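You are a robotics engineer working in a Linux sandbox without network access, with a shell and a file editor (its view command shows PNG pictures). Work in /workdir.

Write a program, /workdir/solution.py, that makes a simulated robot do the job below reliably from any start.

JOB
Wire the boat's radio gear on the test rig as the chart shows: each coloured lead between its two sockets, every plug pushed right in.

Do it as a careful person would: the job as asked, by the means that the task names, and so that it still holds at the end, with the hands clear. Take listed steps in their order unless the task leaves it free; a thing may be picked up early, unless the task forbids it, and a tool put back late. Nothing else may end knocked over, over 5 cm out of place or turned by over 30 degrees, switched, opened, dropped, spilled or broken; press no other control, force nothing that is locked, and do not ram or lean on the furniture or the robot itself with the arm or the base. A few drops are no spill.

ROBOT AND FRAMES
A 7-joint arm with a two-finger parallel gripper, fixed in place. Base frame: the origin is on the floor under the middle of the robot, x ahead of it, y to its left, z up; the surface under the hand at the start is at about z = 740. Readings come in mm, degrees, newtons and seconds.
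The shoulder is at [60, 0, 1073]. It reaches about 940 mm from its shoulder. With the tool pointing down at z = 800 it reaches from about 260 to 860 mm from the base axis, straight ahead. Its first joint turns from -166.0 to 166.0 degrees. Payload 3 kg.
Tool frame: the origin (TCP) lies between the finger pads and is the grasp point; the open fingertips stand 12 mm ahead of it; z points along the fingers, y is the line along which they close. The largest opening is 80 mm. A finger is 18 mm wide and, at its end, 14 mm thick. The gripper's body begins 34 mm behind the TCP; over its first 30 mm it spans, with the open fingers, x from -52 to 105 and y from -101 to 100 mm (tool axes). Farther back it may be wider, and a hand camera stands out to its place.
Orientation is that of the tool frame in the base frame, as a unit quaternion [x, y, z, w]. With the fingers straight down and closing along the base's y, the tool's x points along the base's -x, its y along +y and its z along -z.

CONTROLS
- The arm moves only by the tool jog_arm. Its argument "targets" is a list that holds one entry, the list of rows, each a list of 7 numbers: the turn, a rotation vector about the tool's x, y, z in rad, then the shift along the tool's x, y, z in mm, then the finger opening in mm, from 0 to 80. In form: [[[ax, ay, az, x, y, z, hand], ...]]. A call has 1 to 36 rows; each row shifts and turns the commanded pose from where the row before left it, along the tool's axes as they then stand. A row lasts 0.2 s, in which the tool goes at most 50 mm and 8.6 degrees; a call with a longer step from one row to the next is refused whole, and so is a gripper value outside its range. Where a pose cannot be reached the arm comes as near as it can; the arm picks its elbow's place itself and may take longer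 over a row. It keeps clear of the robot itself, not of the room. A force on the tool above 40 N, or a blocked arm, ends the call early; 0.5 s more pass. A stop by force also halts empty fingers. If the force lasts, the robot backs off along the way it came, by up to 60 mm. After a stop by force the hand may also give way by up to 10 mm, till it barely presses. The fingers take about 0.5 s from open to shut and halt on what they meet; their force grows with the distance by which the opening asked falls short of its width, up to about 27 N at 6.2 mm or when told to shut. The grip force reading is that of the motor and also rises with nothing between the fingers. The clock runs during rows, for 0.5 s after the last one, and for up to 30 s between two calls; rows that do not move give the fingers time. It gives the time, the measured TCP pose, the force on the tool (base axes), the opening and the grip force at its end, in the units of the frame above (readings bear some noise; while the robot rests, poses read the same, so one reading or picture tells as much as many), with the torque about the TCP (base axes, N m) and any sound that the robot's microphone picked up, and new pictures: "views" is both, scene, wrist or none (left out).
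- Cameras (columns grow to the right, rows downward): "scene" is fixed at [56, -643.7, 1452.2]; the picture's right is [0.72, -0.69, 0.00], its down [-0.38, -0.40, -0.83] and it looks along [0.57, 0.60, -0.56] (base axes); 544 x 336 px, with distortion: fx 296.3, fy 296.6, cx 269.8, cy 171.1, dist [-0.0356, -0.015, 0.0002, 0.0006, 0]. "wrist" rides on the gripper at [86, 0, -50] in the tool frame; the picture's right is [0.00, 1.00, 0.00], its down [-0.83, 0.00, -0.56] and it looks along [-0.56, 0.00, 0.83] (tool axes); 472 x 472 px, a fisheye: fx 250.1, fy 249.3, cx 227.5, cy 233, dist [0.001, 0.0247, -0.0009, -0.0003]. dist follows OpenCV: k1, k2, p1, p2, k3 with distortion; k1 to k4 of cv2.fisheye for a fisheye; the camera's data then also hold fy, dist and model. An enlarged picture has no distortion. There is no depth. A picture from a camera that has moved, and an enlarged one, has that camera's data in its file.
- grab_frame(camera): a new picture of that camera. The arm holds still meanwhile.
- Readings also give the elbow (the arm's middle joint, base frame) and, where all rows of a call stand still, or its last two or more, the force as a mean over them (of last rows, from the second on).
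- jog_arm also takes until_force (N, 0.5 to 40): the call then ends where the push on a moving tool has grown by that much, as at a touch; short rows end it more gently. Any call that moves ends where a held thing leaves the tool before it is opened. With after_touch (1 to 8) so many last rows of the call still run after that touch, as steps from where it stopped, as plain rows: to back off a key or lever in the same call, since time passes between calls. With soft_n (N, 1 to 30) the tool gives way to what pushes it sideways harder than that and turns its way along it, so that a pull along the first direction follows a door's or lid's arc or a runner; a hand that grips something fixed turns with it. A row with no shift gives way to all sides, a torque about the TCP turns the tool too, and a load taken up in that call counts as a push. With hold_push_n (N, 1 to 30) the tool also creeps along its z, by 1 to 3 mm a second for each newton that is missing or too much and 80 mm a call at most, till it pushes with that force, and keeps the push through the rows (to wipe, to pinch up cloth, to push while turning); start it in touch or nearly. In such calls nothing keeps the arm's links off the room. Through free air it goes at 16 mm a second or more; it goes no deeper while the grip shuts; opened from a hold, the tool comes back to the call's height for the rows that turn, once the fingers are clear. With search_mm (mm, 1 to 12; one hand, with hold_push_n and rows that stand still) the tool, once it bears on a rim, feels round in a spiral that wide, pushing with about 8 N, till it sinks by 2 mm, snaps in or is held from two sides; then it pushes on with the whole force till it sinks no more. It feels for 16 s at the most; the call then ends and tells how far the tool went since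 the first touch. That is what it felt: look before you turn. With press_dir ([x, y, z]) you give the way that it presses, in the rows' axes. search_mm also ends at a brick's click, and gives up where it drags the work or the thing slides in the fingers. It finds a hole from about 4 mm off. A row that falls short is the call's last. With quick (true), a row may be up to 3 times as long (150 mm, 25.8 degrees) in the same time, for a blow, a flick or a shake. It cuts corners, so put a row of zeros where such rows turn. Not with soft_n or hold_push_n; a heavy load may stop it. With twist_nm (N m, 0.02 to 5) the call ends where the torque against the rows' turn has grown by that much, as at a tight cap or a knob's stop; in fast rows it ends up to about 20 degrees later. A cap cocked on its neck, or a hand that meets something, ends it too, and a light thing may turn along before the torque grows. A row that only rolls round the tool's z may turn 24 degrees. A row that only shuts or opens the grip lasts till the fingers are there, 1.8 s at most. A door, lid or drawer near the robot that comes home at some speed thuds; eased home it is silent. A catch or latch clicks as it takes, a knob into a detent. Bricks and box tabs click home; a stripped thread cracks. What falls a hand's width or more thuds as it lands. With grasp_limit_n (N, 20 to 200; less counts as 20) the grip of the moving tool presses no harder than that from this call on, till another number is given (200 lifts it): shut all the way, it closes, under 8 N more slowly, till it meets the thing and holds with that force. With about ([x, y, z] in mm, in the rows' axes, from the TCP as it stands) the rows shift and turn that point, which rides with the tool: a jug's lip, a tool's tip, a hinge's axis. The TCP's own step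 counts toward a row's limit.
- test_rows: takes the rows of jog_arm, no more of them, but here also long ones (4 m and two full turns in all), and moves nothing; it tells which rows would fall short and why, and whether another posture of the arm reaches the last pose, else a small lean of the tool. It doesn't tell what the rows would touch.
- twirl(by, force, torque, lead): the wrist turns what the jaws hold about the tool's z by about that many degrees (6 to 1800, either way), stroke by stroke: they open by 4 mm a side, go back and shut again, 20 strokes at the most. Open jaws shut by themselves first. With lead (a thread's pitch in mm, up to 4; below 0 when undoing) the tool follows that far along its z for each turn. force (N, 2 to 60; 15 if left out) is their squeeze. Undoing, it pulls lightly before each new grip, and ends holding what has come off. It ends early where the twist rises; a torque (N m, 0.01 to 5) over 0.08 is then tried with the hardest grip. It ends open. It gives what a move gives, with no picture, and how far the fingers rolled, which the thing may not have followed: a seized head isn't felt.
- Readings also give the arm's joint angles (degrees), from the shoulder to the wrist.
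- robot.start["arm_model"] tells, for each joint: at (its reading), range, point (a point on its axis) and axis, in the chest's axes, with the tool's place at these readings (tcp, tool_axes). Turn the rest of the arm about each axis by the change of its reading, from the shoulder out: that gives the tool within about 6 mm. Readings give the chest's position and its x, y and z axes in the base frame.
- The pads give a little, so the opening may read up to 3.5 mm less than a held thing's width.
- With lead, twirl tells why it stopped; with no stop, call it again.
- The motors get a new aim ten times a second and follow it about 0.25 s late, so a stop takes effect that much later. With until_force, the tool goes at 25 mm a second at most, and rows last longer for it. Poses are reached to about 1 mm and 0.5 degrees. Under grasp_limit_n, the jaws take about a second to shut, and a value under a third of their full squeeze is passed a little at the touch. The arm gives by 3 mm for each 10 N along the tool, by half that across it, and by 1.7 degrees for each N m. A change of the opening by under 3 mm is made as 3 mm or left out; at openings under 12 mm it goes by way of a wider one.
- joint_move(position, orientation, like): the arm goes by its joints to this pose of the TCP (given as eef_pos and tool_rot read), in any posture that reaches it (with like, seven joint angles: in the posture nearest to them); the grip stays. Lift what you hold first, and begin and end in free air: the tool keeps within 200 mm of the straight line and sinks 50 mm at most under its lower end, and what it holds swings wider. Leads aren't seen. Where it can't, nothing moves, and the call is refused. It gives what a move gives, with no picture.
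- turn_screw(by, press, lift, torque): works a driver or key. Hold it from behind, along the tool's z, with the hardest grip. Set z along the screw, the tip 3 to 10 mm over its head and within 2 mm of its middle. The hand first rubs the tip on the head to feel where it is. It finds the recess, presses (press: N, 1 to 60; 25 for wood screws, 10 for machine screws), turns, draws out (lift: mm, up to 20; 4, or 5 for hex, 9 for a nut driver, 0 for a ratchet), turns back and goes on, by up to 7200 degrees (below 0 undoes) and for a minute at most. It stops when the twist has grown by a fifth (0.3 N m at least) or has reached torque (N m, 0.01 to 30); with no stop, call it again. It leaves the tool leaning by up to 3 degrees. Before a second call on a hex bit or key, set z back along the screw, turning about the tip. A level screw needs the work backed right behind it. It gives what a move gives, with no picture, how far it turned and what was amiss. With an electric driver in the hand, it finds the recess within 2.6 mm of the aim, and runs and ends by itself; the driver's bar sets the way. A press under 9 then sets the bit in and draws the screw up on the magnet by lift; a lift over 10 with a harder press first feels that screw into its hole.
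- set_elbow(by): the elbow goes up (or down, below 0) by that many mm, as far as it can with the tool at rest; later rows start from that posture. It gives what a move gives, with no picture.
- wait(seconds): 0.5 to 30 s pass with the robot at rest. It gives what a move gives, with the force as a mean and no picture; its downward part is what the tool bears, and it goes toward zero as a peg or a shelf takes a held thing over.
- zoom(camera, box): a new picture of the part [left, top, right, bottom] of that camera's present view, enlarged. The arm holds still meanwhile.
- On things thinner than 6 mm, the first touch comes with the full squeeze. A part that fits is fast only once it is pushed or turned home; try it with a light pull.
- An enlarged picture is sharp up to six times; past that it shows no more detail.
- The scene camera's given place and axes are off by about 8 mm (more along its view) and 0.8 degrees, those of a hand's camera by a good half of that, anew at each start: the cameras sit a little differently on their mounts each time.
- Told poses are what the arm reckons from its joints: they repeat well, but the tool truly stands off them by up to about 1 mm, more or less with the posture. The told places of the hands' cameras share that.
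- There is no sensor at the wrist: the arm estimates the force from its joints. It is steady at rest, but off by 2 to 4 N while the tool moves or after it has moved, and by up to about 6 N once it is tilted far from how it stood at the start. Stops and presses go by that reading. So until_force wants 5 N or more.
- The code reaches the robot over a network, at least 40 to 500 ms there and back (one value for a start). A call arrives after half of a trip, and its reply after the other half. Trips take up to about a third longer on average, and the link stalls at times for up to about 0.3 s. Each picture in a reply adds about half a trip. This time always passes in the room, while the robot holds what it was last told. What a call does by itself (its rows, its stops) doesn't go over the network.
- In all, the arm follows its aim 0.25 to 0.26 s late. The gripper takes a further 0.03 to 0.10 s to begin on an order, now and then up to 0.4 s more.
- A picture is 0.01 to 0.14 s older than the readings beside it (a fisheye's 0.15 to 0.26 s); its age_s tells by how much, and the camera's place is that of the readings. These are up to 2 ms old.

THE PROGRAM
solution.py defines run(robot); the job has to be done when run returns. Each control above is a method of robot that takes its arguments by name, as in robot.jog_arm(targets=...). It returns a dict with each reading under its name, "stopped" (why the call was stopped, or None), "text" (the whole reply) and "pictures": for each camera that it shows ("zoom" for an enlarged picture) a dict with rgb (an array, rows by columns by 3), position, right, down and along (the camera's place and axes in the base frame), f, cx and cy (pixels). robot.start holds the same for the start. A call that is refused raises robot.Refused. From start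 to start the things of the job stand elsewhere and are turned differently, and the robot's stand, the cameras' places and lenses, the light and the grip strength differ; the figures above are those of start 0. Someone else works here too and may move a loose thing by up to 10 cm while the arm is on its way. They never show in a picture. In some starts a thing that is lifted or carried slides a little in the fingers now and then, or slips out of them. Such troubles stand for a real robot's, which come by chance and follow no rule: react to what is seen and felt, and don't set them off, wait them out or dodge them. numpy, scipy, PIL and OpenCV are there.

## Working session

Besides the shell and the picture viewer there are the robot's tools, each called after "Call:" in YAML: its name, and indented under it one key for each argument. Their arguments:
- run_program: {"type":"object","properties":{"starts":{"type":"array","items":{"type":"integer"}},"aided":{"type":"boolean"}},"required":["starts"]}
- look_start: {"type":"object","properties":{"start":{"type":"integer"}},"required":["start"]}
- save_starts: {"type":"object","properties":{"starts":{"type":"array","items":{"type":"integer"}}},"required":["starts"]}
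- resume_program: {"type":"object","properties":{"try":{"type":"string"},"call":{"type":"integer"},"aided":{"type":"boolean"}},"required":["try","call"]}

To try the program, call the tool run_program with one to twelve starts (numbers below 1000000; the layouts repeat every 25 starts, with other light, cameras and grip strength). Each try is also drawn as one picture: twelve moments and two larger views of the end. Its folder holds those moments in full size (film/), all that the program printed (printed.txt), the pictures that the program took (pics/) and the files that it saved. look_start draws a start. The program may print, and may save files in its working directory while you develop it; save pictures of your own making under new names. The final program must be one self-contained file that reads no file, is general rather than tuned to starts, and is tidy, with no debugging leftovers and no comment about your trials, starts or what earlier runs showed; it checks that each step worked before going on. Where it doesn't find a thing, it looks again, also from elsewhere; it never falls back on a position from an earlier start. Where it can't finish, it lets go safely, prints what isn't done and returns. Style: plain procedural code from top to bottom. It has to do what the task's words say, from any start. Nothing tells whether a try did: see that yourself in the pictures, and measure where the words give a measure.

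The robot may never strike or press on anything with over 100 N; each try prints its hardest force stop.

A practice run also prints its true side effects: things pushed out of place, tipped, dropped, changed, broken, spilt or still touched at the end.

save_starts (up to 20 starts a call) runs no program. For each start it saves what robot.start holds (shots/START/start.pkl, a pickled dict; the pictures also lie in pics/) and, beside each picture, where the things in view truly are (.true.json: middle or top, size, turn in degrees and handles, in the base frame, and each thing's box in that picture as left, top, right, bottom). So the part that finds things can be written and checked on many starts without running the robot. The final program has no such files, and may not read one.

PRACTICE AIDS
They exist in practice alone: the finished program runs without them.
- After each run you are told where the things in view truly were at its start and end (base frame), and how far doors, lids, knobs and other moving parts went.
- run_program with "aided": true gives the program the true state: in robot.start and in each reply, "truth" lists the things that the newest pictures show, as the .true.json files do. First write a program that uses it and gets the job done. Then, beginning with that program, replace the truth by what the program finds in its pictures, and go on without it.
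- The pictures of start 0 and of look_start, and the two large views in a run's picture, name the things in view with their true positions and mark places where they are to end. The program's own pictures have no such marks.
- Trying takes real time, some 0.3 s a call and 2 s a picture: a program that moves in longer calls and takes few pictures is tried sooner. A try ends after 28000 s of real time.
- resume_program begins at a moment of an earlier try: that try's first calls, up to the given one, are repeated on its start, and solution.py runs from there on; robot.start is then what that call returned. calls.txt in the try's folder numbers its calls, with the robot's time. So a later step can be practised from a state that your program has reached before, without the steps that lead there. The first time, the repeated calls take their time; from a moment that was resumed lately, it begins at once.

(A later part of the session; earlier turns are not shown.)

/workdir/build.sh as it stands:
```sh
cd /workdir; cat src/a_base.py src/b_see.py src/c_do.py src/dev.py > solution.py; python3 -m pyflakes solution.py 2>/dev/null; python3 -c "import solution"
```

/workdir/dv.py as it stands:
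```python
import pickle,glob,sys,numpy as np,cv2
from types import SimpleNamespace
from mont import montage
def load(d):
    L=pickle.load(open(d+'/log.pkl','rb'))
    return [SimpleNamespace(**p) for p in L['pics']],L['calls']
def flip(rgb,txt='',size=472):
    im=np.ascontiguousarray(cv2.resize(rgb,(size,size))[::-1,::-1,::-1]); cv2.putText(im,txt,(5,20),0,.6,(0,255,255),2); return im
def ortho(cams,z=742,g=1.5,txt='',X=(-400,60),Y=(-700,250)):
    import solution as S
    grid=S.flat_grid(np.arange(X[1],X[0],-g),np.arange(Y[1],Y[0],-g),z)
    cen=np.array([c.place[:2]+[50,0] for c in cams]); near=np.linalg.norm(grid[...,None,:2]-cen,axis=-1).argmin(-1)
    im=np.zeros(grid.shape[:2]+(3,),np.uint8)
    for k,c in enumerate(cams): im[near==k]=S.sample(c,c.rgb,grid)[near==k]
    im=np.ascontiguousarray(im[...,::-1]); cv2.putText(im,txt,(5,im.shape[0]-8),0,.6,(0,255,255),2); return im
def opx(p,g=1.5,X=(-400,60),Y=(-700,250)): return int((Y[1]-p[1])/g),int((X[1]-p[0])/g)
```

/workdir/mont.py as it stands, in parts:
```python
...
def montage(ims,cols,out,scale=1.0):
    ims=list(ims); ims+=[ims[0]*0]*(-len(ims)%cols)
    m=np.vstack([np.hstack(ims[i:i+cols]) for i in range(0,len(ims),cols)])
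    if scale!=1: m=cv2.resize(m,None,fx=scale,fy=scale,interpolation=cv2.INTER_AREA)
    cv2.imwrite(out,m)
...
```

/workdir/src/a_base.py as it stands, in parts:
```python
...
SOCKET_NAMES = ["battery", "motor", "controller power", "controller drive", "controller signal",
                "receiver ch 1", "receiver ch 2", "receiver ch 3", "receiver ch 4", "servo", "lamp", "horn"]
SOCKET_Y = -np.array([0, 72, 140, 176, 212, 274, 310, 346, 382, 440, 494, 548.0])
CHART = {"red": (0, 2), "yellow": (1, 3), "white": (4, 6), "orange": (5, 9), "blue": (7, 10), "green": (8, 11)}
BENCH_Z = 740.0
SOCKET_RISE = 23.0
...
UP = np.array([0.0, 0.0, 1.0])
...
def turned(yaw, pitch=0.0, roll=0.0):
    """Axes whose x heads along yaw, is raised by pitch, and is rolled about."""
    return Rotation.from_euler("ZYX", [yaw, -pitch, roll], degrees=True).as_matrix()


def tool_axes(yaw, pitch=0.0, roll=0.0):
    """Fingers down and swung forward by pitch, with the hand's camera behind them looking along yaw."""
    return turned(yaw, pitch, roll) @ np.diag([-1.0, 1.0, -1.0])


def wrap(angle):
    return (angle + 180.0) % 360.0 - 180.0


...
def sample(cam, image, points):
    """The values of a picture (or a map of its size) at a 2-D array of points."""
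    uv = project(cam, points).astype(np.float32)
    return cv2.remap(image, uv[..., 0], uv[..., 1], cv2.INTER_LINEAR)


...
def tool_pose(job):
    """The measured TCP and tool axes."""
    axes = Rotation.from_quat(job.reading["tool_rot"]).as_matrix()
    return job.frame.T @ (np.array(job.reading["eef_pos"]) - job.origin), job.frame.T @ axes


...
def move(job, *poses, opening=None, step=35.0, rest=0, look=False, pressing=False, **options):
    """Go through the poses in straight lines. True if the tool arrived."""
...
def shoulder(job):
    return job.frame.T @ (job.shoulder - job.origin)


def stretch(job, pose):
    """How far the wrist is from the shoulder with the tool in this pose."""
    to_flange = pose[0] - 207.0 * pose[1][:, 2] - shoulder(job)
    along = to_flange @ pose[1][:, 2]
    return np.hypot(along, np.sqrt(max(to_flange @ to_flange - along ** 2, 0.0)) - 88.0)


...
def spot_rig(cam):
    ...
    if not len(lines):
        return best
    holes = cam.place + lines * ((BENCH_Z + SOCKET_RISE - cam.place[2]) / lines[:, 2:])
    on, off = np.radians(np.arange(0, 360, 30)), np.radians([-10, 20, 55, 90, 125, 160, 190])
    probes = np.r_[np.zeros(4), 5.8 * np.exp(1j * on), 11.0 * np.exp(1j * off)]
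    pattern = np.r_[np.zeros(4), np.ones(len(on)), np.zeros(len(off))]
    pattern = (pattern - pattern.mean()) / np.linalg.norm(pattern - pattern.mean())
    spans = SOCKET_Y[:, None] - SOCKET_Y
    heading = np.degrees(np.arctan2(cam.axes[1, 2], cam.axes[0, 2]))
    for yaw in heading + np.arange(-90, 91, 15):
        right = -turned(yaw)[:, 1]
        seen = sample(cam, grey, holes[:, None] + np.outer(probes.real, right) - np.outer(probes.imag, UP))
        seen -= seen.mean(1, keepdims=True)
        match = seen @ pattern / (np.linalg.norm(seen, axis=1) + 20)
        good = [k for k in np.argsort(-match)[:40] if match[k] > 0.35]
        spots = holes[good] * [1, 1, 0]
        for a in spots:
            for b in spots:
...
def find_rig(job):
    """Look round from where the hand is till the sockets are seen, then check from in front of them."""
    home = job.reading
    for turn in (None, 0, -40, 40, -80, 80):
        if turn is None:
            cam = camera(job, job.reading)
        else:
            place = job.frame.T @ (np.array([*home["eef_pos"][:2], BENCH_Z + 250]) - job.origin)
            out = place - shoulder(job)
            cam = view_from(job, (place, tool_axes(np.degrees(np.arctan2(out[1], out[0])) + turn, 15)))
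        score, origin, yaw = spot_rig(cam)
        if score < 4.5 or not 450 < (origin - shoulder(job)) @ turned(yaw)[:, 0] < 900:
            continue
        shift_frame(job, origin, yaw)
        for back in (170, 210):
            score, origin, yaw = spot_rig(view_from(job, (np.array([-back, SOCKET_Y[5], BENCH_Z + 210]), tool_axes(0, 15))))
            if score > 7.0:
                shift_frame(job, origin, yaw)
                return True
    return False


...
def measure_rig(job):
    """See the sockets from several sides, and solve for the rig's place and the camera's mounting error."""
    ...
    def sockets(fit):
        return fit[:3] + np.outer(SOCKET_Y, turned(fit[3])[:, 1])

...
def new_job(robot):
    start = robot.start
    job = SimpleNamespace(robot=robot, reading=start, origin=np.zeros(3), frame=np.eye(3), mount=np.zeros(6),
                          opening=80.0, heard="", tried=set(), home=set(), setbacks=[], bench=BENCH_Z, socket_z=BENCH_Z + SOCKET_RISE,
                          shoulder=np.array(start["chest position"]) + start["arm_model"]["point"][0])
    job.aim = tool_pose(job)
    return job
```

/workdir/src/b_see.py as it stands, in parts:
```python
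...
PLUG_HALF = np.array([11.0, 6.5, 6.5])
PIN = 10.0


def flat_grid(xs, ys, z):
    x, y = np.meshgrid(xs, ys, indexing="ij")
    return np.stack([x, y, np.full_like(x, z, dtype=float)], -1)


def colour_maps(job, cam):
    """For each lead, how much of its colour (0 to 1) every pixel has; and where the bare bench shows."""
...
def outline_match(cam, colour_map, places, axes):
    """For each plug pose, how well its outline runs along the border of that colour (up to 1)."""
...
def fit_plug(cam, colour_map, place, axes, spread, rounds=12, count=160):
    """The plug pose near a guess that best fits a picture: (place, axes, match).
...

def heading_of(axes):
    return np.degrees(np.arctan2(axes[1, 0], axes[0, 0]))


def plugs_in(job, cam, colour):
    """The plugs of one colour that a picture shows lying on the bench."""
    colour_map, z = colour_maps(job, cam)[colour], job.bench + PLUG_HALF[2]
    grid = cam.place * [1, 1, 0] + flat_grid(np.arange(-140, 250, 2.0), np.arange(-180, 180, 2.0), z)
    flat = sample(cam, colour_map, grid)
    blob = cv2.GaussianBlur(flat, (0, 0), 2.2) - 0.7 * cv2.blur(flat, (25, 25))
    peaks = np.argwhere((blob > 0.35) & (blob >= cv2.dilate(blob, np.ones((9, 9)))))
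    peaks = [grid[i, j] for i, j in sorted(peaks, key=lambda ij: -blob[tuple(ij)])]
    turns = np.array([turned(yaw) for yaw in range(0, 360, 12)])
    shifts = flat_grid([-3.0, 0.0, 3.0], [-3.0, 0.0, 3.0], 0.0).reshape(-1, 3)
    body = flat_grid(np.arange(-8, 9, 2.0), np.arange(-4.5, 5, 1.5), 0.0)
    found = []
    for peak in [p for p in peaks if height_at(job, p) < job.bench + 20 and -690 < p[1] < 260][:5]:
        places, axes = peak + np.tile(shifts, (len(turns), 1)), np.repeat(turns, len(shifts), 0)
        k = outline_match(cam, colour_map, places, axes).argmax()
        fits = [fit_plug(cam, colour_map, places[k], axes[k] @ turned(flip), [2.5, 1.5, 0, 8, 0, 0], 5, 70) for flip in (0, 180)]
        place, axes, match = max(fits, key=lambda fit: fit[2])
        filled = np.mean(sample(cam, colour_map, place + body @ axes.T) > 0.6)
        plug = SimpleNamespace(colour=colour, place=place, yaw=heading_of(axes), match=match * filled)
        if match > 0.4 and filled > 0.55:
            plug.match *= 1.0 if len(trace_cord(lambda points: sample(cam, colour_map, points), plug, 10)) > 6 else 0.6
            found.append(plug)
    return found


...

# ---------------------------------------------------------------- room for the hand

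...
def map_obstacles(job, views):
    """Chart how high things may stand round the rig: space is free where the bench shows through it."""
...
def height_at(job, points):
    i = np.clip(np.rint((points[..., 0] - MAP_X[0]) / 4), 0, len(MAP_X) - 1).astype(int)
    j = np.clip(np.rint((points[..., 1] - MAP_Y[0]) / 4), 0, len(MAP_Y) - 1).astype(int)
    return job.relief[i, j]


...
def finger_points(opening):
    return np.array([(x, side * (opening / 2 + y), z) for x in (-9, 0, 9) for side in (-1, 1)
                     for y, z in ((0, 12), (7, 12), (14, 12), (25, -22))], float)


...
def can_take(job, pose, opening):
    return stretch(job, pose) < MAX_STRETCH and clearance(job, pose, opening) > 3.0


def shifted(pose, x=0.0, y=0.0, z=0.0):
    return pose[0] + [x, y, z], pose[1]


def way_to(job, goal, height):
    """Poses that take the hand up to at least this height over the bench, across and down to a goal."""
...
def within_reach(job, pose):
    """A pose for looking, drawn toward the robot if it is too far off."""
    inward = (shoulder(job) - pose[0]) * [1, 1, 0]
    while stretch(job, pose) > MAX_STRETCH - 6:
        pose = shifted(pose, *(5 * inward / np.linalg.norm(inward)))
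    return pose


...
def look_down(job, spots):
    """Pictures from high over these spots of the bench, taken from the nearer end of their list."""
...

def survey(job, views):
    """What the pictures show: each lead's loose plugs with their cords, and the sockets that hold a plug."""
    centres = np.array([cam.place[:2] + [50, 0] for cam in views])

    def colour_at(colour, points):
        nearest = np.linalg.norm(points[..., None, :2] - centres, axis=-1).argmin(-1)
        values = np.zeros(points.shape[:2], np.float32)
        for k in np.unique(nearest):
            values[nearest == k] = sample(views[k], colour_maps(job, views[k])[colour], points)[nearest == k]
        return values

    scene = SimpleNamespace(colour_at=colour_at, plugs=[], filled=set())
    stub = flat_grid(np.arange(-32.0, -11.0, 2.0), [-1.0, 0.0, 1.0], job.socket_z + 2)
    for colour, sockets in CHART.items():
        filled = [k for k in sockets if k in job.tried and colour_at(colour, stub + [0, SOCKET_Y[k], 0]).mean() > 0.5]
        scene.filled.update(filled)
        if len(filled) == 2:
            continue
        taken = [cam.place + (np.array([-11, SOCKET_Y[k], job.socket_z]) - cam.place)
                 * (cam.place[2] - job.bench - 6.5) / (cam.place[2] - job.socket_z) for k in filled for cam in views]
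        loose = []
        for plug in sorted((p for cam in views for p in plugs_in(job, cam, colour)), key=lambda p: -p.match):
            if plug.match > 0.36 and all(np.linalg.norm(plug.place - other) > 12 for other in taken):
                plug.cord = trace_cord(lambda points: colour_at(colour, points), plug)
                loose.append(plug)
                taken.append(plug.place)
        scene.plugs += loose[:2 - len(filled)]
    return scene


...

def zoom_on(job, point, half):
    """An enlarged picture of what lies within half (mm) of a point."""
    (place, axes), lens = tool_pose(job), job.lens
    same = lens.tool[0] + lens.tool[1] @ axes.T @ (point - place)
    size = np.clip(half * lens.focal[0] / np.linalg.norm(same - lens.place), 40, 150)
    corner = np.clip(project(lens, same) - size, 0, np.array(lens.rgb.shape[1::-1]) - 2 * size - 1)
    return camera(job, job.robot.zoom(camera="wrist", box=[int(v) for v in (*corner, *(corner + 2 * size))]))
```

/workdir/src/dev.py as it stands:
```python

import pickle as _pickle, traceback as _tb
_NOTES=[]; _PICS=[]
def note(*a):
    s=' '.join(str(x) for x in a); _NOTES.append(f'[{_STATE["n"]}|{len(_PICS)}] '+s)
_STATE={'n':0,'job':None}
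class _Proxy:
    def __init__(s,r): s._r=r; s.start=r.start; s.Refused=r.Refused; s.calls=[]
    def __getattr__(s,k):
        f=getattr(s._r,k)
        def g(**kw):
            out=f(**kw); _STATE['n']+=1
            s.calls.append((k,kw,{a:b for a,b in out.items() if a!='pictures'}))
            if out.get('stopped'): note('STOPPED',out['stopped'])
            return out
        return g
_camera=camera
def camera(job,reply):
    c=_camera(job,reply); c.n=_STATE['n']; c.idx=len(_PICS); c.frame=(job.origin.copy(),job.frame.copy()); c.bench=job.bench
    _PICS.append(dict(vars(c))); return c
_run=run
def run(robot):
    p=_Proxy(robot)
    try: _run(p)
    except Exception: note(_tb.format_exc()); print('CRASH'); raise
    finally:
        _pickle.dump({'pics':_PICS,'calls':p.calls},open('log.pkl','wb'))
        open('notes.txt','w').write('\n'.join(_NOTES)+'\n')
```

View /workdir/v/a.png

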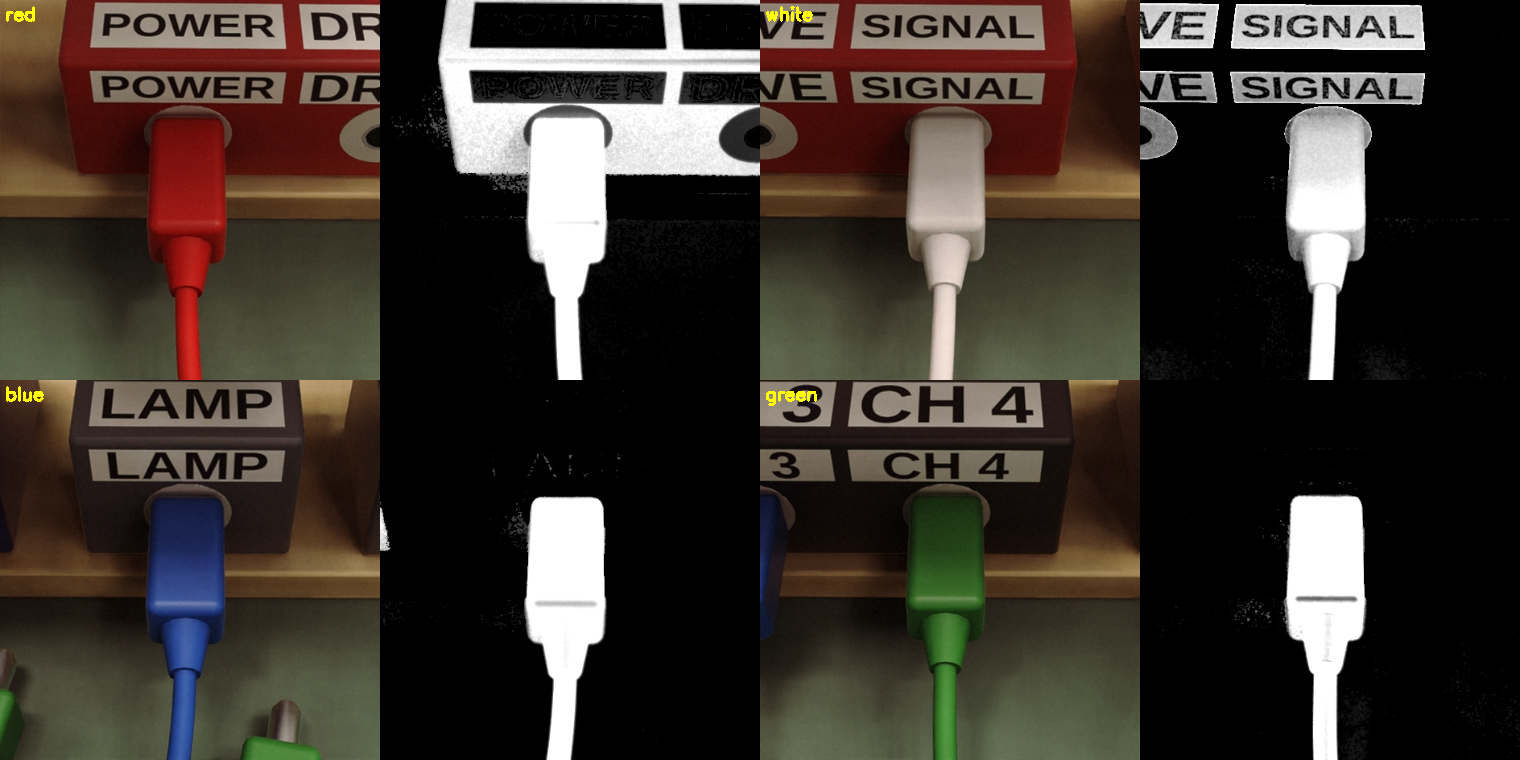

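```bash
cd /workdir && mkdir -p old && cp src/*.py old/ && python3 - <<'E'
import re
s=open('src/b_see.py').read()
a=s.index('def plugs_in(job'); b=s.index('# ---------------------------------------------------------------- room for the hand')
s=s[:a]+'''def seen_at(job, views, colour, points):
    """How much of a lead's colour the nearest of these pictures shows at a 2-D array of points."""
    centres = np.array([cam.place[:2] + [50, 0] for cam in views])
    nearest = np.linalg.norm(points[..., None, :2] - centres, axis=-1).argmin(-1)
    values = np.zeros(points.shape[:2], np.float32)
    for k in np.unique(nearest):
        values[nearest == k] = sample(views[k], colour_maps(job, views[k])[colour], points)[nearest == k]
    return values


def covered(job, views, colours, points):
    """The share of these points at which any of the colours shows."""
    return np.mean(np.max([seen_at(job, views, colour, points) for colour in colours], 0) > 0.55)


def trace_cord(job, views, colour, start, heading, steps):
    """Follow a cord from a point on it, down to the bench and along it: its points, a STEP apart."""
    points, heading = [start], np.radians(heading)
    bends, ahead = np.radians(np.arange(-42, 43, 6.0)), np.array([3.0, 5.0, 7.0, 10.0, 13.0, 16.0])
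    for _ in range(steps):
        fall = min((points[-1][2] - job.bench - 2.0) / 16, 0.3)
        ways = np.stack([np.cos(heading + bends), np.sin(heading + bends), np.full_like(bends, -fall)], -1)
        seen = seen_at(job, views, colour, points[-1] + ways[:, None] * ahead[:, None])
        merit = seen @ [0.2, 0.2, 0.2, 0.15, 0.15, 0.1] - 0.15 * abs(bends)
        if merit.max() < 0.2:
            break
        heading += bends[merit.argmax()]
        points.append(points[-1] + STEP * ways[merit.argmax()])
    return np.array(points)


def cord_from(job, views, plug, steps):
    """A lead's points from the nose of a lying plug on."""
    body = plug.place + np.outer(PLUG_HALF[0] - np.arange(0, PLUG_LENGTH + 1, STEP), direction(plug.yaw))
    return np.r_[body[:-1], trace_cord(job, views, plug.colour, body[-1] - 3 * UP, plug.yaw + 180, steps)]


def on_bench(job, points):
    return (height_at(job, points) < job.bench + 20) & (points[..., 1] > -690) & (points[..., 1] < 260)


def plugs_in(job, cam, colour):
    """The plugs of one colour that a picture shows lying on the bench."""
    colour_map, z = colour_maps(job, cam)[colour], job.bench + PLUG_HALF[2]
    grid = cam.place * [1, 1, 0] + flat_grid(np.arange(-140, 250, 2.0), np.arange(-180, 180, 2.0), z)
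    flat = sample(cam, colour_map, grid)
    blob = cv2.GaussianBlur(flat, (0, 0), 2.2) - 0.7 * cv2.blur(flat, (25, 25))
    peaks = (blob > 0.35) & (blob >= cv2.dilate(blob, np.ones((9, 9)))) & on_bench(job, grid)
    turns = np.array([turned(yaw) for yaw in range(0, 360, 12)])
    shifts = flat_grid([-3.0, 0.0, 3.0], [-3.0, 0.0, 3.0], 0.0).reshape(-1, 3)
    body = flat_grid(np.arange(-8, 9, 2.0), np.arange(-4.5, 5, 1.5), 0.0)
    found = []
    for peak in grid[peaks][np.argsort(-blob[peaks])[:5]]:
        places, axes = peak + np.tile(shifts, (len(turns), 1)), np.repeat(turns, len(shifts), 0)
        k = outline_match(cam, colour_map, places, axes).argmax()
        fits = [fit_plug(cam, colour_map, places[k], axes[k] @ turned(flip), [2.5, 1.5, 0, 8, 0, 0], 5, 70)
                for flip in (0, 180)]
        place, axes, match = max(fits, key=lambda fit: fit[2])
        filled = np.mean(sample(cam, colour_map, place + body @ axes.T) > 0.6)
        plug = SimpleNamespace(colour=colour, place=place, yaw=heading_of(axes[:, 0]), match=match * filled)
        if match > 0.4 and filled > 0.55:
            plug.match *= 1.0 if len(cord_from(job, [cam], plug, 10)) > 14 else 0.6
            found.append(plug)
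    return found


def longest_cord(job, views, colour):
    """The longest line of a colour on the bench, for a lead whose plugs can't be made out."""
    grid = flat_grid(np.arange(-440, 40, 2.0), np.arange(-690, 260, 2.0), job.bench + 2)
    flat = seen_at(job, views, colour, grid)
    ridge = cv2.GaussianBlur(flat, (0, 0), 0.8) - cv2.blur(flat, (9, 9))
    peaks = (ridge > 0.3) & (ridge >= cv2.dilate(ridge, np.ones((21, 21)))) & on_bench(job, grid)
    headings = np.arange(0, 180, 10)
    star = np.array([np.outer(np.arange(-12, 13, 2.0), direction(heading)) for heading in headings])
    lines = [np.zeros((0, 3))]
    for seed in grid[peaks][np.argsort(-ridge[peaks])[:10]]:
        heading = headings[seen_at(job, views, colour, seed + star).mean(1).argmax()]
        one_way = trace_cord(job, views, colour, seed, heading, int(LEAD_LENGTH / STEP))
        other_way = trace_cord(job, views, colour, seed, heading + 180, int(LEAD_LENGTH / STEP) - len(one_way))
        lines.append(np.r_[one_way[:0:-1], other_way])
    return max(lines, key=lambda line: on_bench(job, line).sum())


'''+s[b:]
s=s.replace('''def heading_of(axes):
    return np.degrees(np.arctan2(axes[1, 0], axes[0, 0]))


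''','')
s=s.replace("PIN = 10.0\n","PLUG_LENGTH = 32.0\nLEAD_LENGTH = 314.0\nSTEP = 4.0\n")
a=s.index('def survey(job'); b=s.index('def zoom_on(job')
s=s[:a]+'''def seat_of(job, socket):
    """Where the middle of a plug is once it is right in."""
    return np.array([-PLUG_HALF[0], SOCKET_Y[socket], job.socket_z])


def looks_plugged(job, views, socket):
    cam = min(views, key=lambda cam: np.linalg.norm(cam.place - seat_of(job, socket)))
    place, _, match = fit_plug(cam, colour_maps(job, cam)[COLOUR_AT[socket]], seat_of(job, socket), np.eye(3),
                               [3, 1, 0, 2, 0, 3], 5, 70)
    note("plugged", socket, (place - seat_of(job, socket))[:2].round(1), round(match, 2), quiet=match > 0.45 and place[0] > -15)
    return match > 0.4 and place[0] > -PLUG_HALF[0] - 4.0


def loose_plugs(job, views, colour, filled):
    """The plugs of a lead that are in no socket, from left to right."""
    taken = [cam.place + (seat_of(job, k) - cam.place) * (cam.place[2] - job.bench - PLUG_HALF[2]) / (cam.place[2] - job.socket_z)
             for k in filled for cam in views]
    loose = []
    for plug in sorted((p for cam in views for p in plugs_in(job, cam, colour)), key=lambda p: -p.match):
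        if plug.match > 0.36 and all(np.linalg.norm(plug.place - other) > 12 for other in taken):
            loose.append(plug)
            taken.append(plug.place)
    return sorted(loose[:2 - len(filled)], key=lambda p: -p.place[1])


def find_lead(job, views, colour):
    """A lead that isn't done: its empty sockets, loose plugs, and points along it with their distance from a loose end."""
    filled = [k for k in CHART[colour] if k in job.seats]
    plugs = loose_plugs(job, views, colour, filled)
    cord = max([np.zeros((0, 3))] + [cord_from(job, views, plug, int((LEAD_LENGTH - PLUG_LENGTH) / STEP)) for plug in plugs], key=len)
    arc = STEP * np.arange(len(cord))
    if filled:
        sleeve = np.array([-PLUG_LENGTH, SOCKET_Y[filled[0]], job.socket_z])
        line = trace_cord(job, views, colour, sleeve, 180, int((LEAD_LENGTH - PLUG_LENGTH) / STEP))[::-1]
        if len(line) > 55 or not plugs:
            cord, arc = line, LEAD_LENGTH - PLUG_LENGTH - STEP * np.arange(len(line))[::-1]
    elif len(cord) < 55:
        line = longest_cord(job, views, colour)
        if len(line) > max(len(cord), 25):
            cord, arc = line, LEAD_LENGTH / 2 + STEP * (np.arange(len(line)) - len(line) / 2)
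    return SimpleNamespace(colour=colour, filled=filled, empty=[k for k in CHART[colour] if k not in filled],
                           plugs=plugs, cord=cord, arc=arc)


def hidden_by(job, views, lead, other):
    """For how many mm a lead's line is hidden by another lead."""
    if len(lead.cord) < 2 or len(other.cord) < 2:
        return 0
    fine = cv2.resize(lead.cord, None, fx=1, fy=STEP)
    near = np.linalg.norm(fine[:, None, :2] - other.cord[:, :2], axis=2).min(1) < 7
    own, others = (seen_at(job, views, colour, fine[None])[0] for colour in (lead.colour, other.colour))
    return (near & (own < 0.3) & (others > 0.4)).sum()


'''+s[b:]
open('src/b_see.py','w').write(s)

s=open('src/a_base.py').read()
s=s.replace('BENCH_Z = 740.0','COLOUR_AT = {socket: colour for colour, sockets in CHART.items() for socket in sockets}\nBENCH_Z = 740.0')
s=s.replace('''def wrap(angle):''','''def direction(heading):
    return turned(heading)[:, 0]


def heading_of(vector):
    return np.degrees(np.arctan2(vector[1], vector[0]))


def wrap(angle):''')
s=s.replace("heading = np.degrees(np.arctan2(cam.axes[1, 2], cam.axes[0, 2]))\n    for yaw in heading + np.arange","for yaw in heading_of(cam.axes[:, 2]) + np.arange")
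s=s.replace("tool_axes(np.degrees(np.arctan2(out[1], out[0])) + turn, 15)","tool_axes(heading_of(out) + turn, 15)")
s=s.replace("(origin - shoulder(job)) @ turned(yaw)[:, 0]","(origin - shoulder(job)) @ direction(yaw)")
s=s.replace('''opening=80.0, heard="", tried=set(), home=set(), setbacks=[], bench=BENCH_Z, socket_z=BENCH_Z + SOCKET_RISE,
''','''opening=80.0, heard="", bench=BENCH_Z, socket_z=BENCH_Z + SOCKET_RISE, seats={},
                          misses={colour: [] for colour in CHART}, moves=dict.fromkeys(CHART, 0), setbacks=dict.fromkeys(CHART, 0),
''')
open('src/a_base.py','w').write(s)
s=open('src/dev.py').read()
s=s.replace("def note(*a):\n","def note(*a,quiet=False):\n    if quiet: return\n")
open('src/dev.py','w').write(s)
E
cat > src/c_do.py <<'E'


# ---------------------------------------------------------------- plugging in

OPENING = 24.0


def plug_grip(job, plug, pitch, roll, depth):
    """The tool pose that takes a lying plug's body from the sides, with the fingertips depth over the bench."""
    frame = turned(plug.yaw, 0, roll)
    axes = frame @ tool_axes(0, pitch)
    place = plug.place - frame[:, 0] * (12 * np.sin(np.radians(pitch)) + 9 * np.cos(np.radians(pitch)) - 7.5)
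    lowest = (place + finger_points(OPENING) @ axes.T)[:, 2].min()
    return place + frame[:, 2] * (job.bench + depth - lowest) / frame[2, 2], axes


def seat_pose(job, held, socket):
    """A tool pose with room for the hand at which a held plug (place, axes in the tool's frame) is right in, or None."""
    for roll in (0, 6, -6, 11, -11):
        axes = turned(0, 0, roll) @ held[1].T
        seat = seat_of(job, socket) - axes @ held[0], axes
        if all(can_take(job, shifted(seat, x), OPENING) for x in (-18, -8, 2)):
            return seat
    return None


def plan_grip(job, plug, socket, depth=1.0):
    """Tool poses (at the plug, at the socket) for a grip that suits both, or None."""
    if abs(plug.yaw) > 125:
        return None
    for roll in (0, 7, -7, 14, -14):
        for pitch in (10, 6, 14, 18, 22, 2):
            grip = plug_grip(job, plug, pitch, roll, depth)
            held = grip[1].T @ (plug.place - grip[0]), tool_axes(0, pitch).T
            seat = can_take(job, grip, OPENING) and seat_pose(job, held, socket)
            if seat:
                return grip, seat
    return None


def missed_near(job, colour, point, within):
    return sum(np.linalg.norm(miss[:2] - point[:2]) < within for miss in job.misses[colour])


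def can_pick(job, plug, socket):
    return not missed_near(job, plug.colour, plug.place, 8) and plan_grip(job, plug, socket) is not None


def holds_plug(job):
    return 9.0 < job.reading["finger_gap"] < 15.0


def let_go(job, opening=OPENING):
    move(job, opening=opening, rest=3, pressing=True)
    move(job, shifted(job.aim, -3, z=36), step=12)


def pick_up(job, plug, socket):
    """Look closely at a plug and take it. Gives the tool's poses at the plug and for its socket, or None."""
    hover = within_reach(job, shifted(plan_grip(job, plug, socket)[0], z=60))
    move(job, *way_to(job, hover, 70), opening=OPENING, rest=2)
    cam = zoom_on(job, plug.place, 42)
    place, axes, match = fit_plug(cam, colour_maps(job, cam)[plug.colour], plug.place, turned(plug.yaw),
                                  [3, 3, 0.6, 8, 3, 4], 14, 200)
    note("close", plug.colour, (place - plug.place).round(1), Rotation.from_matrix(axes).as_euler("ZYX", degrees=True).round(0), round(plug.yaw), round(match, 2))
    plug = SimpleNamespace(colour=plug.colour, place=place, yaw=heading_of(axes[:, 0]))
    beside = place + flat_grid(np.arange(-14, 10, 1.0), np.r_[-28:-9, 10:29.0], -4.5) @ turned(plug.yaw).T
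    top = place + flat_grid(np.arange(-9, 10, 1.0), np.arange(-4, 5, 1.0), 6.5) @ turned(plug.yaw).T
    cords_beside = covered(job, [cam], CHART, beside) > 0.02
    cord_on_top = covered(job, [cam], [colour for colour in CHART if colour != plug.colour], top) > 0.12
    plan = plan_grip(job, plug, socket, 4.2 if cords_beside else 1.0)
    # Plugged cords stand off the bench near their sockets, and a fingertip on one would lever its plug out.
    if match < 0.42 or plan is None or cord_on_top or (cords_beside and place[0] > -100 and job.seats):
        note("no pick", plan is None, cord_on_top, cords_beside)
        return None
    grip, seat = plan
    move(job, *way_to(job, shifted(grip, z=22), 38), step=25)
    move(job, grip, step=4, rest=1, until_force=10)
    off = tool_pose(job)[0] - grip[0]
    if np.linalg.norm(off) < 2.5:
        move(job, opening=0.0, rest=4)
    note("grip", cords_beside, off.round(1), job.reading["finger_gap"], job.reading["finger_force"], "stretch", round(stretch(job, grip)), Rotation.from_matrix(grip[1] @ tool_axes(0)).as_euler("ZYX", degrees=True).round(0))
    if not holds_plug(job):
        let_go(job)
        return None
    return grip, shifted(seat, off @ direction(plug.yaw), z=off[2])


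def push_home(job, seat, search):
    """Feel for the hole with the held plug, and push it in along its pin. True if it went home."""
    move(job, rest=3, pressing=True, hold_push_n=28, search_mm=search, press_dir=[float(v) for v in job.aim[1][0]])
    job.aim = tool_pose(job)
    note("push", (seat[0] - job.aim[0]).round(1), job.heard, job.reading["finger_gap"], job.reading.get("the tool went since the first touch"), str(job.reading["stopped"])[17:60], "stretch", round(stretch(job, seat)))
    return holds_plug(job) and ("snap" in job.heard or abs(seat[0][0] - job.aim[0][0]) < 1.5)


def plug_in(job, plug, socket):
    """Take a loose plug to its socket; if it won't go in, lay it back. True if it is in."""
    poses = pick_up(job, plug, socket)
    if poses is None:
        job.misses[plug.colour].append(plug.place)
        return False
    grip, seat = poses
    way = way_to(job, shifted(seat, -65, z=28), 55) + [shifted(seat, -17, z=28), shifted(seat, -17)]
    arrived = move(job, *way, step=20, rest=1, until_force=14)
    for search in (5, 9):
        if arrived and holds_plug(job):
            if push_home(job, seat, search):
                job.seats[socket] = job.aim
                let_go(job)
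                return check_socket(job, socket)
            arrived = move(job, shifted(job.aim, seat[0][0] - 17 - job.aim[0][0]), shifted(seat, -17), step=3, rest=1)
    note("failed", arrived, job.reading["finger_gap"])
    if holds_plug(job):
        move(job, *way_to(job, shifted(grip, z=4), 55), step=20, until_force=12)
    let_go(job)
    return False


def gap_at(job, socket):
    """How far a plug's body stands off its socket's face, or None if no plug is seen in that socket."""
    home = seat_of(job, socket)
    move(job, *way_to(job, within_reach(job, (home + [5, 0, 80], tool_axes(0, 5))), 100), opening=OPENING, rest=2)
    cam = zoom_on(job, home, 32)
    colour_map = colour_maps(job, cam)[COLOUR_AT[socket]]
    place, _, match = fit_plug(cam, colour_map, home, np.eye(3), [3, 1, 0.1, 2, 1, 6], 14, 200)
    back = np.arange(-5.0, 12.0, 0.1)
    underside = flat_grid(-2 * PLUG_HALF[0] - back, place[1] + np.arange(-9, 9, 0.2), home[2] - PLUG_HALF[2] + 0.5)
    seen = sample(cam, colour_map, underside)
    width = 0.2 * (seen > 0.5 * np.median(seen[:20, 30:60])).sum(1)
    gap = back[0] + 0.1 * (width > 10.5).sum()
    note("gap", socket, round(gap, 1), (place - home).round(1), round(match, 2))
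    return gap if match > 0.33 and -2.5 < gap < 9.0 and abs(place[1] - home[1]) < 3.0 else None


def check_socket(job, socket):
    """See that a plug is right in, and push it home again if it stands proud. True if it is right in."""
    gap = gap_at(job, socket)
    for _ in range(2):
        if gap is None or gap < 1.2:
            break
        seat = job.seats[socket]
        move(job, *way_to(job, shifted(seat, -gap, z=25), 60))
        if move(job, shifted(seat, -gap), step=4, rest=1, until_force=8):
            move(job, opening=0.0, rest=4)
        if holds_plug(job):
            push_home(job, seat, 2)
        let_go(job)
        gap = gap_at(job, socket)
    if gap is None:
        del job.seats[socket]
    return gap is not None and gap < 2.0


# ---------------------------------------------------------------- laying a lead out by its cord

CORD_OPENING = 18.0
LANE_X = -162.0


def free_lane(job, leads, lead):
    """The y nearest to its sockets at which a loose lead can lie behind the plugged ones and clear of the others."""
    lanes = np.arange(130, -620, -10.0)
    x, y, _ = np.vstack([np.zeros((0, 3))] + [other.cord for other in leads if other is not lead]).T
    crowd = np.clip((np.where(x > LANE_X - 65, 85, 65) - abs(y - lanes[:, None])) / 20, 0, 1) @ (x < LANE_X + 20)
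    ground = flat_grid(LANE_X - np.arange(-10, 180, 4.0), np.arange(-70, 71, 4.0), 0.0)
    blocked = np.array([np.mean(height_at(job, ground + [0, lane, 0]) > job.bench + 12) for lane in lanes])
    wanted = SOCKET_Y[lead.empty].mean() + 15 * job.moves[lead.colour] * (-1) ** job.moves[lead.colour]
    return lanes[np.argmin(abs(lanes - wanted) / 100 + 0.3 * crowd + 200 * blocked)]


def plan_lay(job, leads, lead, i):
    """For a grip at a cord's point i: the heading and length of what will hang, where its tip is to lie, and its heading."""
    along = heading_of(lead.cord[i - 3] - lead.cord[i + 3])
    if not lead.filled:
        side = np.sign((lead.cord.mean(0) - lead.cord[i] + [3, 0, 0]) @ direction(along + 90))
        length = LEAD_LENGTH / 2 - 7 + abs(lead.arc[i] - LEAD_LENGTH / 2)
        return along + 90 * side, length, np.array([LANE_X, free_lane(job, leads, lead), 0.0]), 0.0
    anchor = SOCKET_Y[lead.filled[0]]
    side = np.sign(SOCKET_Y[lead.empty[0]] - anchor)
    others = np.vstack([np.zeros((1, 3))] + [other.cord for other in leads if other is not lead])
    tips = [np.array([x, anchor + side * y, 0.0]) for x in (-175, -150) for y in (95, 60, 120, 25)]
    room = [min(np.linalg.norm((others - tip + 20 * direction(80 * side))[:, :2], axis=1).min(), 40)
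            - 10 * missed_near(job, lead.colour, tip, 40) for tip in tips]
    return along, lead.arc[i] + 5, tips[np.argmax(room)], 80.0 * side


def cord_grips(job, views, lead):
    """The points at which a cord can be taken, best first: at its middle, or near the loose end of a plugged lead."""
    best = 70.0 if lead.filled else LEAD_LENGTH / 2
    pads = flat_grid(np.arange(-10, 11, 2.0), np.r_[-24:-5:2, 6:25:2.0], 0.0)
    costs = {}
    for i in range(3, len(lead.cord) - 3):
        if PLUG_LENGTH + 12 < lead.arc[i] < best + 80:
            point = lead.cord[i]
            clutter = covered(job, views, CHART, point + pads @ turned(heading_of(lead.cord[i + 3] - lead.cord[i - 3])).T)
            costs[i] = (abs(lead.arc[i] - best) / 12 + clutter * (150 if point[0] > -100 and job.seats else 50)
                        + 4 * missed_near(job, lead.colour, point, 15))
    return sorted(costs, key=costs.get)


def cord_route(job, leads, lead, i, flip):
    """Tool poses that take a cord at its point i, lift the loose part off the bench and trail it down again."""
    toward, length, tip, heading = plan_lay(job, leads, lead, i)
    yaw = wrap(heading_of(lead.cord[i - 3] - lead.cord[i + 3]) + flip)
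    turn = wrap(heading - toward)
    low = job.bench + 12.5
    grip = np.array([*lead.cord[i][:2], low])
    up = grip + (length + 30) * UP + (0.0 if lead.filled else 0.45 * length) * direction(toward)
    up[0] = min(up[0], max(grip[0], -75))
    places = [up] + [tip - back * length * direction(heading) + (low + 4 + high * length) * UP for back, high in
                     ((0, 1.15), (0.07, 0.92), (0.3, 0.72), (0.7, 0.32), (0.92, 0.12), (1, 0))]
    if lead.filled:
        sleeve = np.array([-PLUG_LENGTH, SOCKET_Y[lead.filled[0]], low + SOCKET_RISE])
        slack = 0.9 * (LEAD_LENGTH - PLUG_LENGTH - lead.arc[i])
        places = [sleeve + (place - sleeve) * min(slack / np.linalg.norm(place - sleeve), 1) for place in places]
        places[-1][2] = low + 4
    route = [(grip, tool_axes(yaw)), within_reach(job, (places[0], tool_axes(yaw)))]
    route += [(place, tool_axes(yaw + turn)) for place in places[1:]]
    fits = max(abs(yaw), abs(yaw + turn)) < 140 and all(can_take(job, pose, CORD_OPENING) for pose in route)
    return route if fits else None


def holds_cord(job):
    return 1.0 < job.reading["finger_gap"] < 5.0


def take_cord(job, colour, grip):
    """Look closely at a cord and pinch it. True if it is held."""
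    move(job, *way_to(job, within_reach(job, shifted(grip, z=55)), 65), opening=CORD_OPENING, rest=2)
    point = np.array([*grip[0][:2], job.bench + 2])
    cam = zoom_on(job, point, 42)
    aside = np.arange(-6, 6.1, 0.5)
    seen = seen_at(job, [cam], colour, point + flat_grid(np.arange(-6, 7.0), aside, 0.0) @ grip[1].T).mean(0)
    note("cord", colour, point.round(), round(heading_of(-grip[1][:, 0])), round(seen.max(), 2), round(np.average(aside, weights=seen ** 4 + 1e-9), 1))
    if seen.max() < 0.4:
        return False
    grip = shifted(grip, *(grip[1][:, 1] * np.average(aside, weights=seen ** 4)))
    move(job, shifted(grip, z=20), step=25)
    move(job, grip, step=4, rest=1, until_force=9)
    off = tool_pose(job)[0] - grip[0]
    if np.linalg.norm(off) < 5.0:
        move(job, opening=0.0, rest=4)
    note("pinch", off.round(1), job.reading["finger_gap"])
    if not holds_cord(job):
        let_go(job, CORD_OPENING)
    return holds_cord(job)


def lay_out(job, views, leads, lead):
    """Lay a lead's loose plugs where they are easy to take and out of the way of other cords. True if it was moved."""
    routes = (cord_route(job, leads, lead, i, flip) for i in cord_grips(job, views, lead) for flip in (0, 180))
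    route = next((route for route in routes if route), None)
    if route is None:
        note("no route", lead.colour)
        return False
    if not take_cord(job, lead.colour, route[0]):
        job.misses[lead.colour].append(route[0][0])
        return False
    carried = (move(job, route[1], step=15, until_force=10) and holds_cord(job)
               and move(job, *route[2:-2], step=15, **({"until_force": 10} if lead.filled else {})) and holds_cord(job))
    note("lay", carried, job.reading["finger_gap"], route[-1][0].round(), round(heading_of(-route[-1][1][:, 0])))
    if carried:
        move(job, *route[-2:], step=10, until_force=10)
        job.misses[lead.colour].clear()
        job.moves[lead.colour] += 1
    elif holds_cord(job):
        move(job, (np.array([*route[0][0][:2], job.bench + 20]), job.aim[1]), step=15, until_force=12)
        job.misses[lead.colour].append(route[0][0])
    let_go(job, CORD_OPENING)
    return carried


# ---------------------------------------------------------------- choosing the next step

def first_plug(job, lead):
    """(plug, socket) to do next for a lead, or None if its plugs can't be taken as they lie."""
    if len(lead.plugs) < len(lead.empty):
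        return None
    pairs = list(zip(lead.plugs, lead.empty))
    # The plug that opens the cord's loop goes first, so that the cord is never crossed over itself.
    if SOCKET_Y[lead.empty].mean() < np.mean([plug.place[1] for plug in lead.plugs]):
        pairs.reverse()
    return pairs[0] if can_pick(job, *pairs[0]) else None


def off_lane(lead):
    """How far a lead lies to the side of its sockets."""
    return abs(lead.cord[:, 1].mean() - SOCKET_Y[lead.empty].mean())


def to_lay_out(job, views, leads, lead):
    """The loose leads to lay out before this one is plugged in, the topmost first."""
    loose = [other for other in leads if not other.filled and job.moves[other.colour] < 3 and job.setbacks[other.colour] < 4]
    span = np.r_[SOCKET_Y[lead.empty], [plug.place[1] for plug in lead.plugs]]
    wanted = [other for other in loose if other is not lead and
              ((other.cord[:, 0] > LANE_X + 15) & (other.cord[:, 1] > span.min() - 45) & (other.cord[:, 1] < span.max() + 45)).any()]
    better_lane = off_lane(lead) > 100 and abs(free_lane(job, leads, lead) - SOCKET_Y[lead.empty].mean()) < off_lane(lead) - 50
    if not first_plug(job, lead) or (job.moves[lead.colour] < 3 and (lead.cord[:, 0].max() > LANE_X + 35 or better_lane)):
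        wanted.append(lead)
    for below in wanted + [lead]:
        for other in loose:
            if other is not below and hidden_by(job, views, below, other) > hidden_by(job, views, other, below):
                wanted = [other] + [each for each in wanted if each is not other]
    return wanted


def next_step(job, views, leads):
    """Plug in one plug, or lay out one lead. A half-plugged lead is finished before another is begun."""
    plans = []
    for lead in leads:
        if lead.filled:
            wanted, cost = [] if first_plug(job, lead) else [lead], -10.0
        else:
            wanted = to_lay_out(job, views, leads, lead)
            cost = len(wanted) + off_lane(lead) / 150
        plans.append((cost + 3.0 * max(job.setbacks[lead.colour] - 2, 0), lead, wanted))
    _, lead, wanted = min(plans, key=lambda plan: plan[0])
    note("PLAN", " ".join(f"{l.colour[0]}{c:.1f}:{''.join(w.colour[0] for w in ws)}" for c, l, ws in plans))
    if wanted:
        lead = wanted[0]
    if not (lay_out(job, views, leads, lead) if wanted else plug_in(job, *first_plug(job, lead))):
        job.setbacks[lead.colour] += 1
        note("SETBACK", lead.colour)


# ---------------------------------------------------------------- the job

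NEAR_ROW = [(-135, 60), (-135, -145), (-135, -350), (-135, -555)]
FAR_ROW = [(-270, 120), (-270, -120), (-270, -360), (-270, -600)]


def survey(job, views):
    """The pictures used and the leads that are not done yet, looking from further back if one isn't fully seen."""
    for socket in [k for k in job.seats if not looks_plugged(job, views, k)]:
        check_socket(job, socket)
    colours = [colour for colour, sockets in CHART.items() if not job.seats.keys() >= set(sockets) and job.setbacks[colour] < 12]
    leads = [find_lead(job, views, colour) for colour in colours]
    if any(len(lead.cord) < 55 and len(lead.plugs) < len(lead.empty) for lead in leads):
        views = views + look_down(job, FAR_ROW)
        leads = [find_lead(job, views, colour) for colour in colours]
    note("SCENE", sorted(job.seats), " ".join(l.colour[0] + str(len(l.cord)) + "".join(f"({p.place[0]:.0f},{p.place[1]:.0f},{p.yaw:.0f}|{p.match:.2f})" for p in l.plugs) for l in leads))
    for lead in leads:
        job.setbacks[lead.colour] += len(lead.cord) < 8
    return views, leads


def run(robot):
    job = new_job(robot)
    if not any(find_rig(job) and measure_rig(job) for _ in range(3)):
        print("Not done: the rig's sockets were not found, so no lead is plugged in.")
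        return
    views = look_down(job, NEAR_ROW)
    job.lens = views[0]
    map_obstacles(job, views + look_down(job, FAR_ROW))
    right_in = []
    for _ in range(60):
        views, leads = survey(job, views)
        seen = [lead for lead in leads if len(lead.cord) >= 8]
        if seen:
            next_step(job, views, seen)
        elif not leads:
            plugged = sorted(job.seats)
            right_in = [socket for socket in plugged if check_socket(job, socket)]
            if len(job.seats) == len(plugged):
                break
        views = look_down(job, NEAR_ROW)
    move(job, *way_to(job, (np.array([-260, SOCKET_Y[5], job.bench + 200]), tool_axes(0)), 120), opening=80)
    for socket, colour in sorted(COLOUR_AT.items()):
        if socket not in right_in:
            print(f"Not done: the {colour} lead is not right in the {SOCKET_NAMES[socket]} socket.")
    print("setbacks", sum(job.setbacks.values()), "moves", sum(job.moves.values()))
E
sh build.sh
cat > t10.py <<'E'
from dv import *
import solution as S, time
ims=[]
for s in (1,2,8,9,14,19,23,'0'):
    if s=='0': P,C=load('runs/008_start0'); V=P[10:14]; M=P[10:18]
    else: P,C=load(f'runs/006_start{s}'); V=P[-4:-1]; M=P[-4:]
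    o,F=P[-1].frame
    job=SimpleNamespace(bench=P[-1].bench,socket_z=P[-1].bench+23,seats={},misses={c:[] for c in S.CHART},moves=dict.fromkeys(S.CHART,0),setbacks=dict.fromkeys(S.CHART,0),origin=o,frame=F,shoulder=np.array([60,0,1073.]))
    S.map_obstacles(job,M); t0=time.time()
    leads=[S.find_lead(job,V,c) for c in S.CHART]
    im=ortho(V,txt=str(s),X=(-330,60))
    print(s,[len(l.cord) for l in leads],[len(S.longest_cord(job,V,c)) for c in S.CHART],[(a.colour[0]+'<'+b.colour[0],int(h)) for a in leads for b in leads if a is not b for h in [S.hidden_by(job,V,a,b)] if h],
      [l.colour[0]+':'+''.join(w.colour[0] for w in S.to_lay_out(job,V,leads,l)) for l in leads],round(time.time()-t0,1))
    for l in leads:
        r=next((r for i in S.cord_grips(job,V,l) for f in (0,180) for r in [S.cord_route(job,leads,l,i,f)] if r),None)
        if r is None: print('none',l.colour); continue
        cv2.circle(im,opx(r[0][0],X=(-330,60)),5,(255,0,255),1); cv2.line(im,opx(r[0][0],X=(-330,60)),opx(r[-1][0],X=(-330,60)),(255,255,0),1)
    ims.append(im)
montage(ims,2,'v/a.png',1)
E
python3 t10.py
```

```text
1 [79, 79, 79, 79, 79, 78] [78, 79, 78, 79, 79, 78] [('g<b', 6)] ['r:yo', 'y:rwoy', 'w:w', 'o:brwgo', 'b:bg', 'g:bg'] 2.9
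none red
none yellow
none white
none orange
none blue
none green
2 [79, 79, 79, 79, 79, 79] [79, 78, 78, 79, 79, 79] [('o<w', 5)] ['r:wyor', 'y:wroy', 'w:wog', 'o:wgo', 'b:gb', 'g:bg'] 2.0
none red
none yellow
none white
none orange
none blue
none green
8 [79, 47, 79, 79, 79, 79] [79, 47, 79, 79, 78, 79] [] ['r:yor', 'y:rwoy', 'w:w', 'o:wgo', 'b:gb', 'g:bg'] 2.7
none red
none yellow
none white
none orange
none blue
none green
9 [79, 79, 79, 79, 79, 79] [79, 78, 79, 79, 79, 79] [('r<y', 11)] ['r:yor', 'y:yro', 'w:w', 'o:wgo', 'b:gb', 'g:bg'] 3.0
none red
none yellow
none white
none orange
none blue
none green
14 [59, 79, 79, 79, 79, 54] [78, 79, 79, 79, 79, 54] [] ['r:yor', 'y:roy', 'w:w', 'o:wbgo', 'b:gb', 'g:bg'] 3.4
none red
none yellow
none white
none orange
none blue
none green
19 [79, 79, 79, 79, 79, 79] [79, 78, 79, 79, 79, 79] [] ['r:yor', 'y:roy', 'w:ogw', 'o:wgo', 'b:gb', 'g:b'] 2.9
none red
none yellow
none white
none orange
none blue
none green
23 [79, 79, 79, 79, 79, 31] [78, 78, 78, 78, 79, 31] [('o<r', 4)] ['r:ryo', 'y:roy', 'w:w', 'o:rwbo', 'b:w', 'g:bg'] 2.8
none red
none yellow
none white
none orange
none blue
none green
0 [79, 78, 79, 79, 79, 79] [79, 78, 78, 79, 78, 78] [('y<r', 1)] ['r:ryo', 'y:roy', 'w:ow', 'o:wgo', 'b:wgb', 'g:wbg'] 4.0
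```

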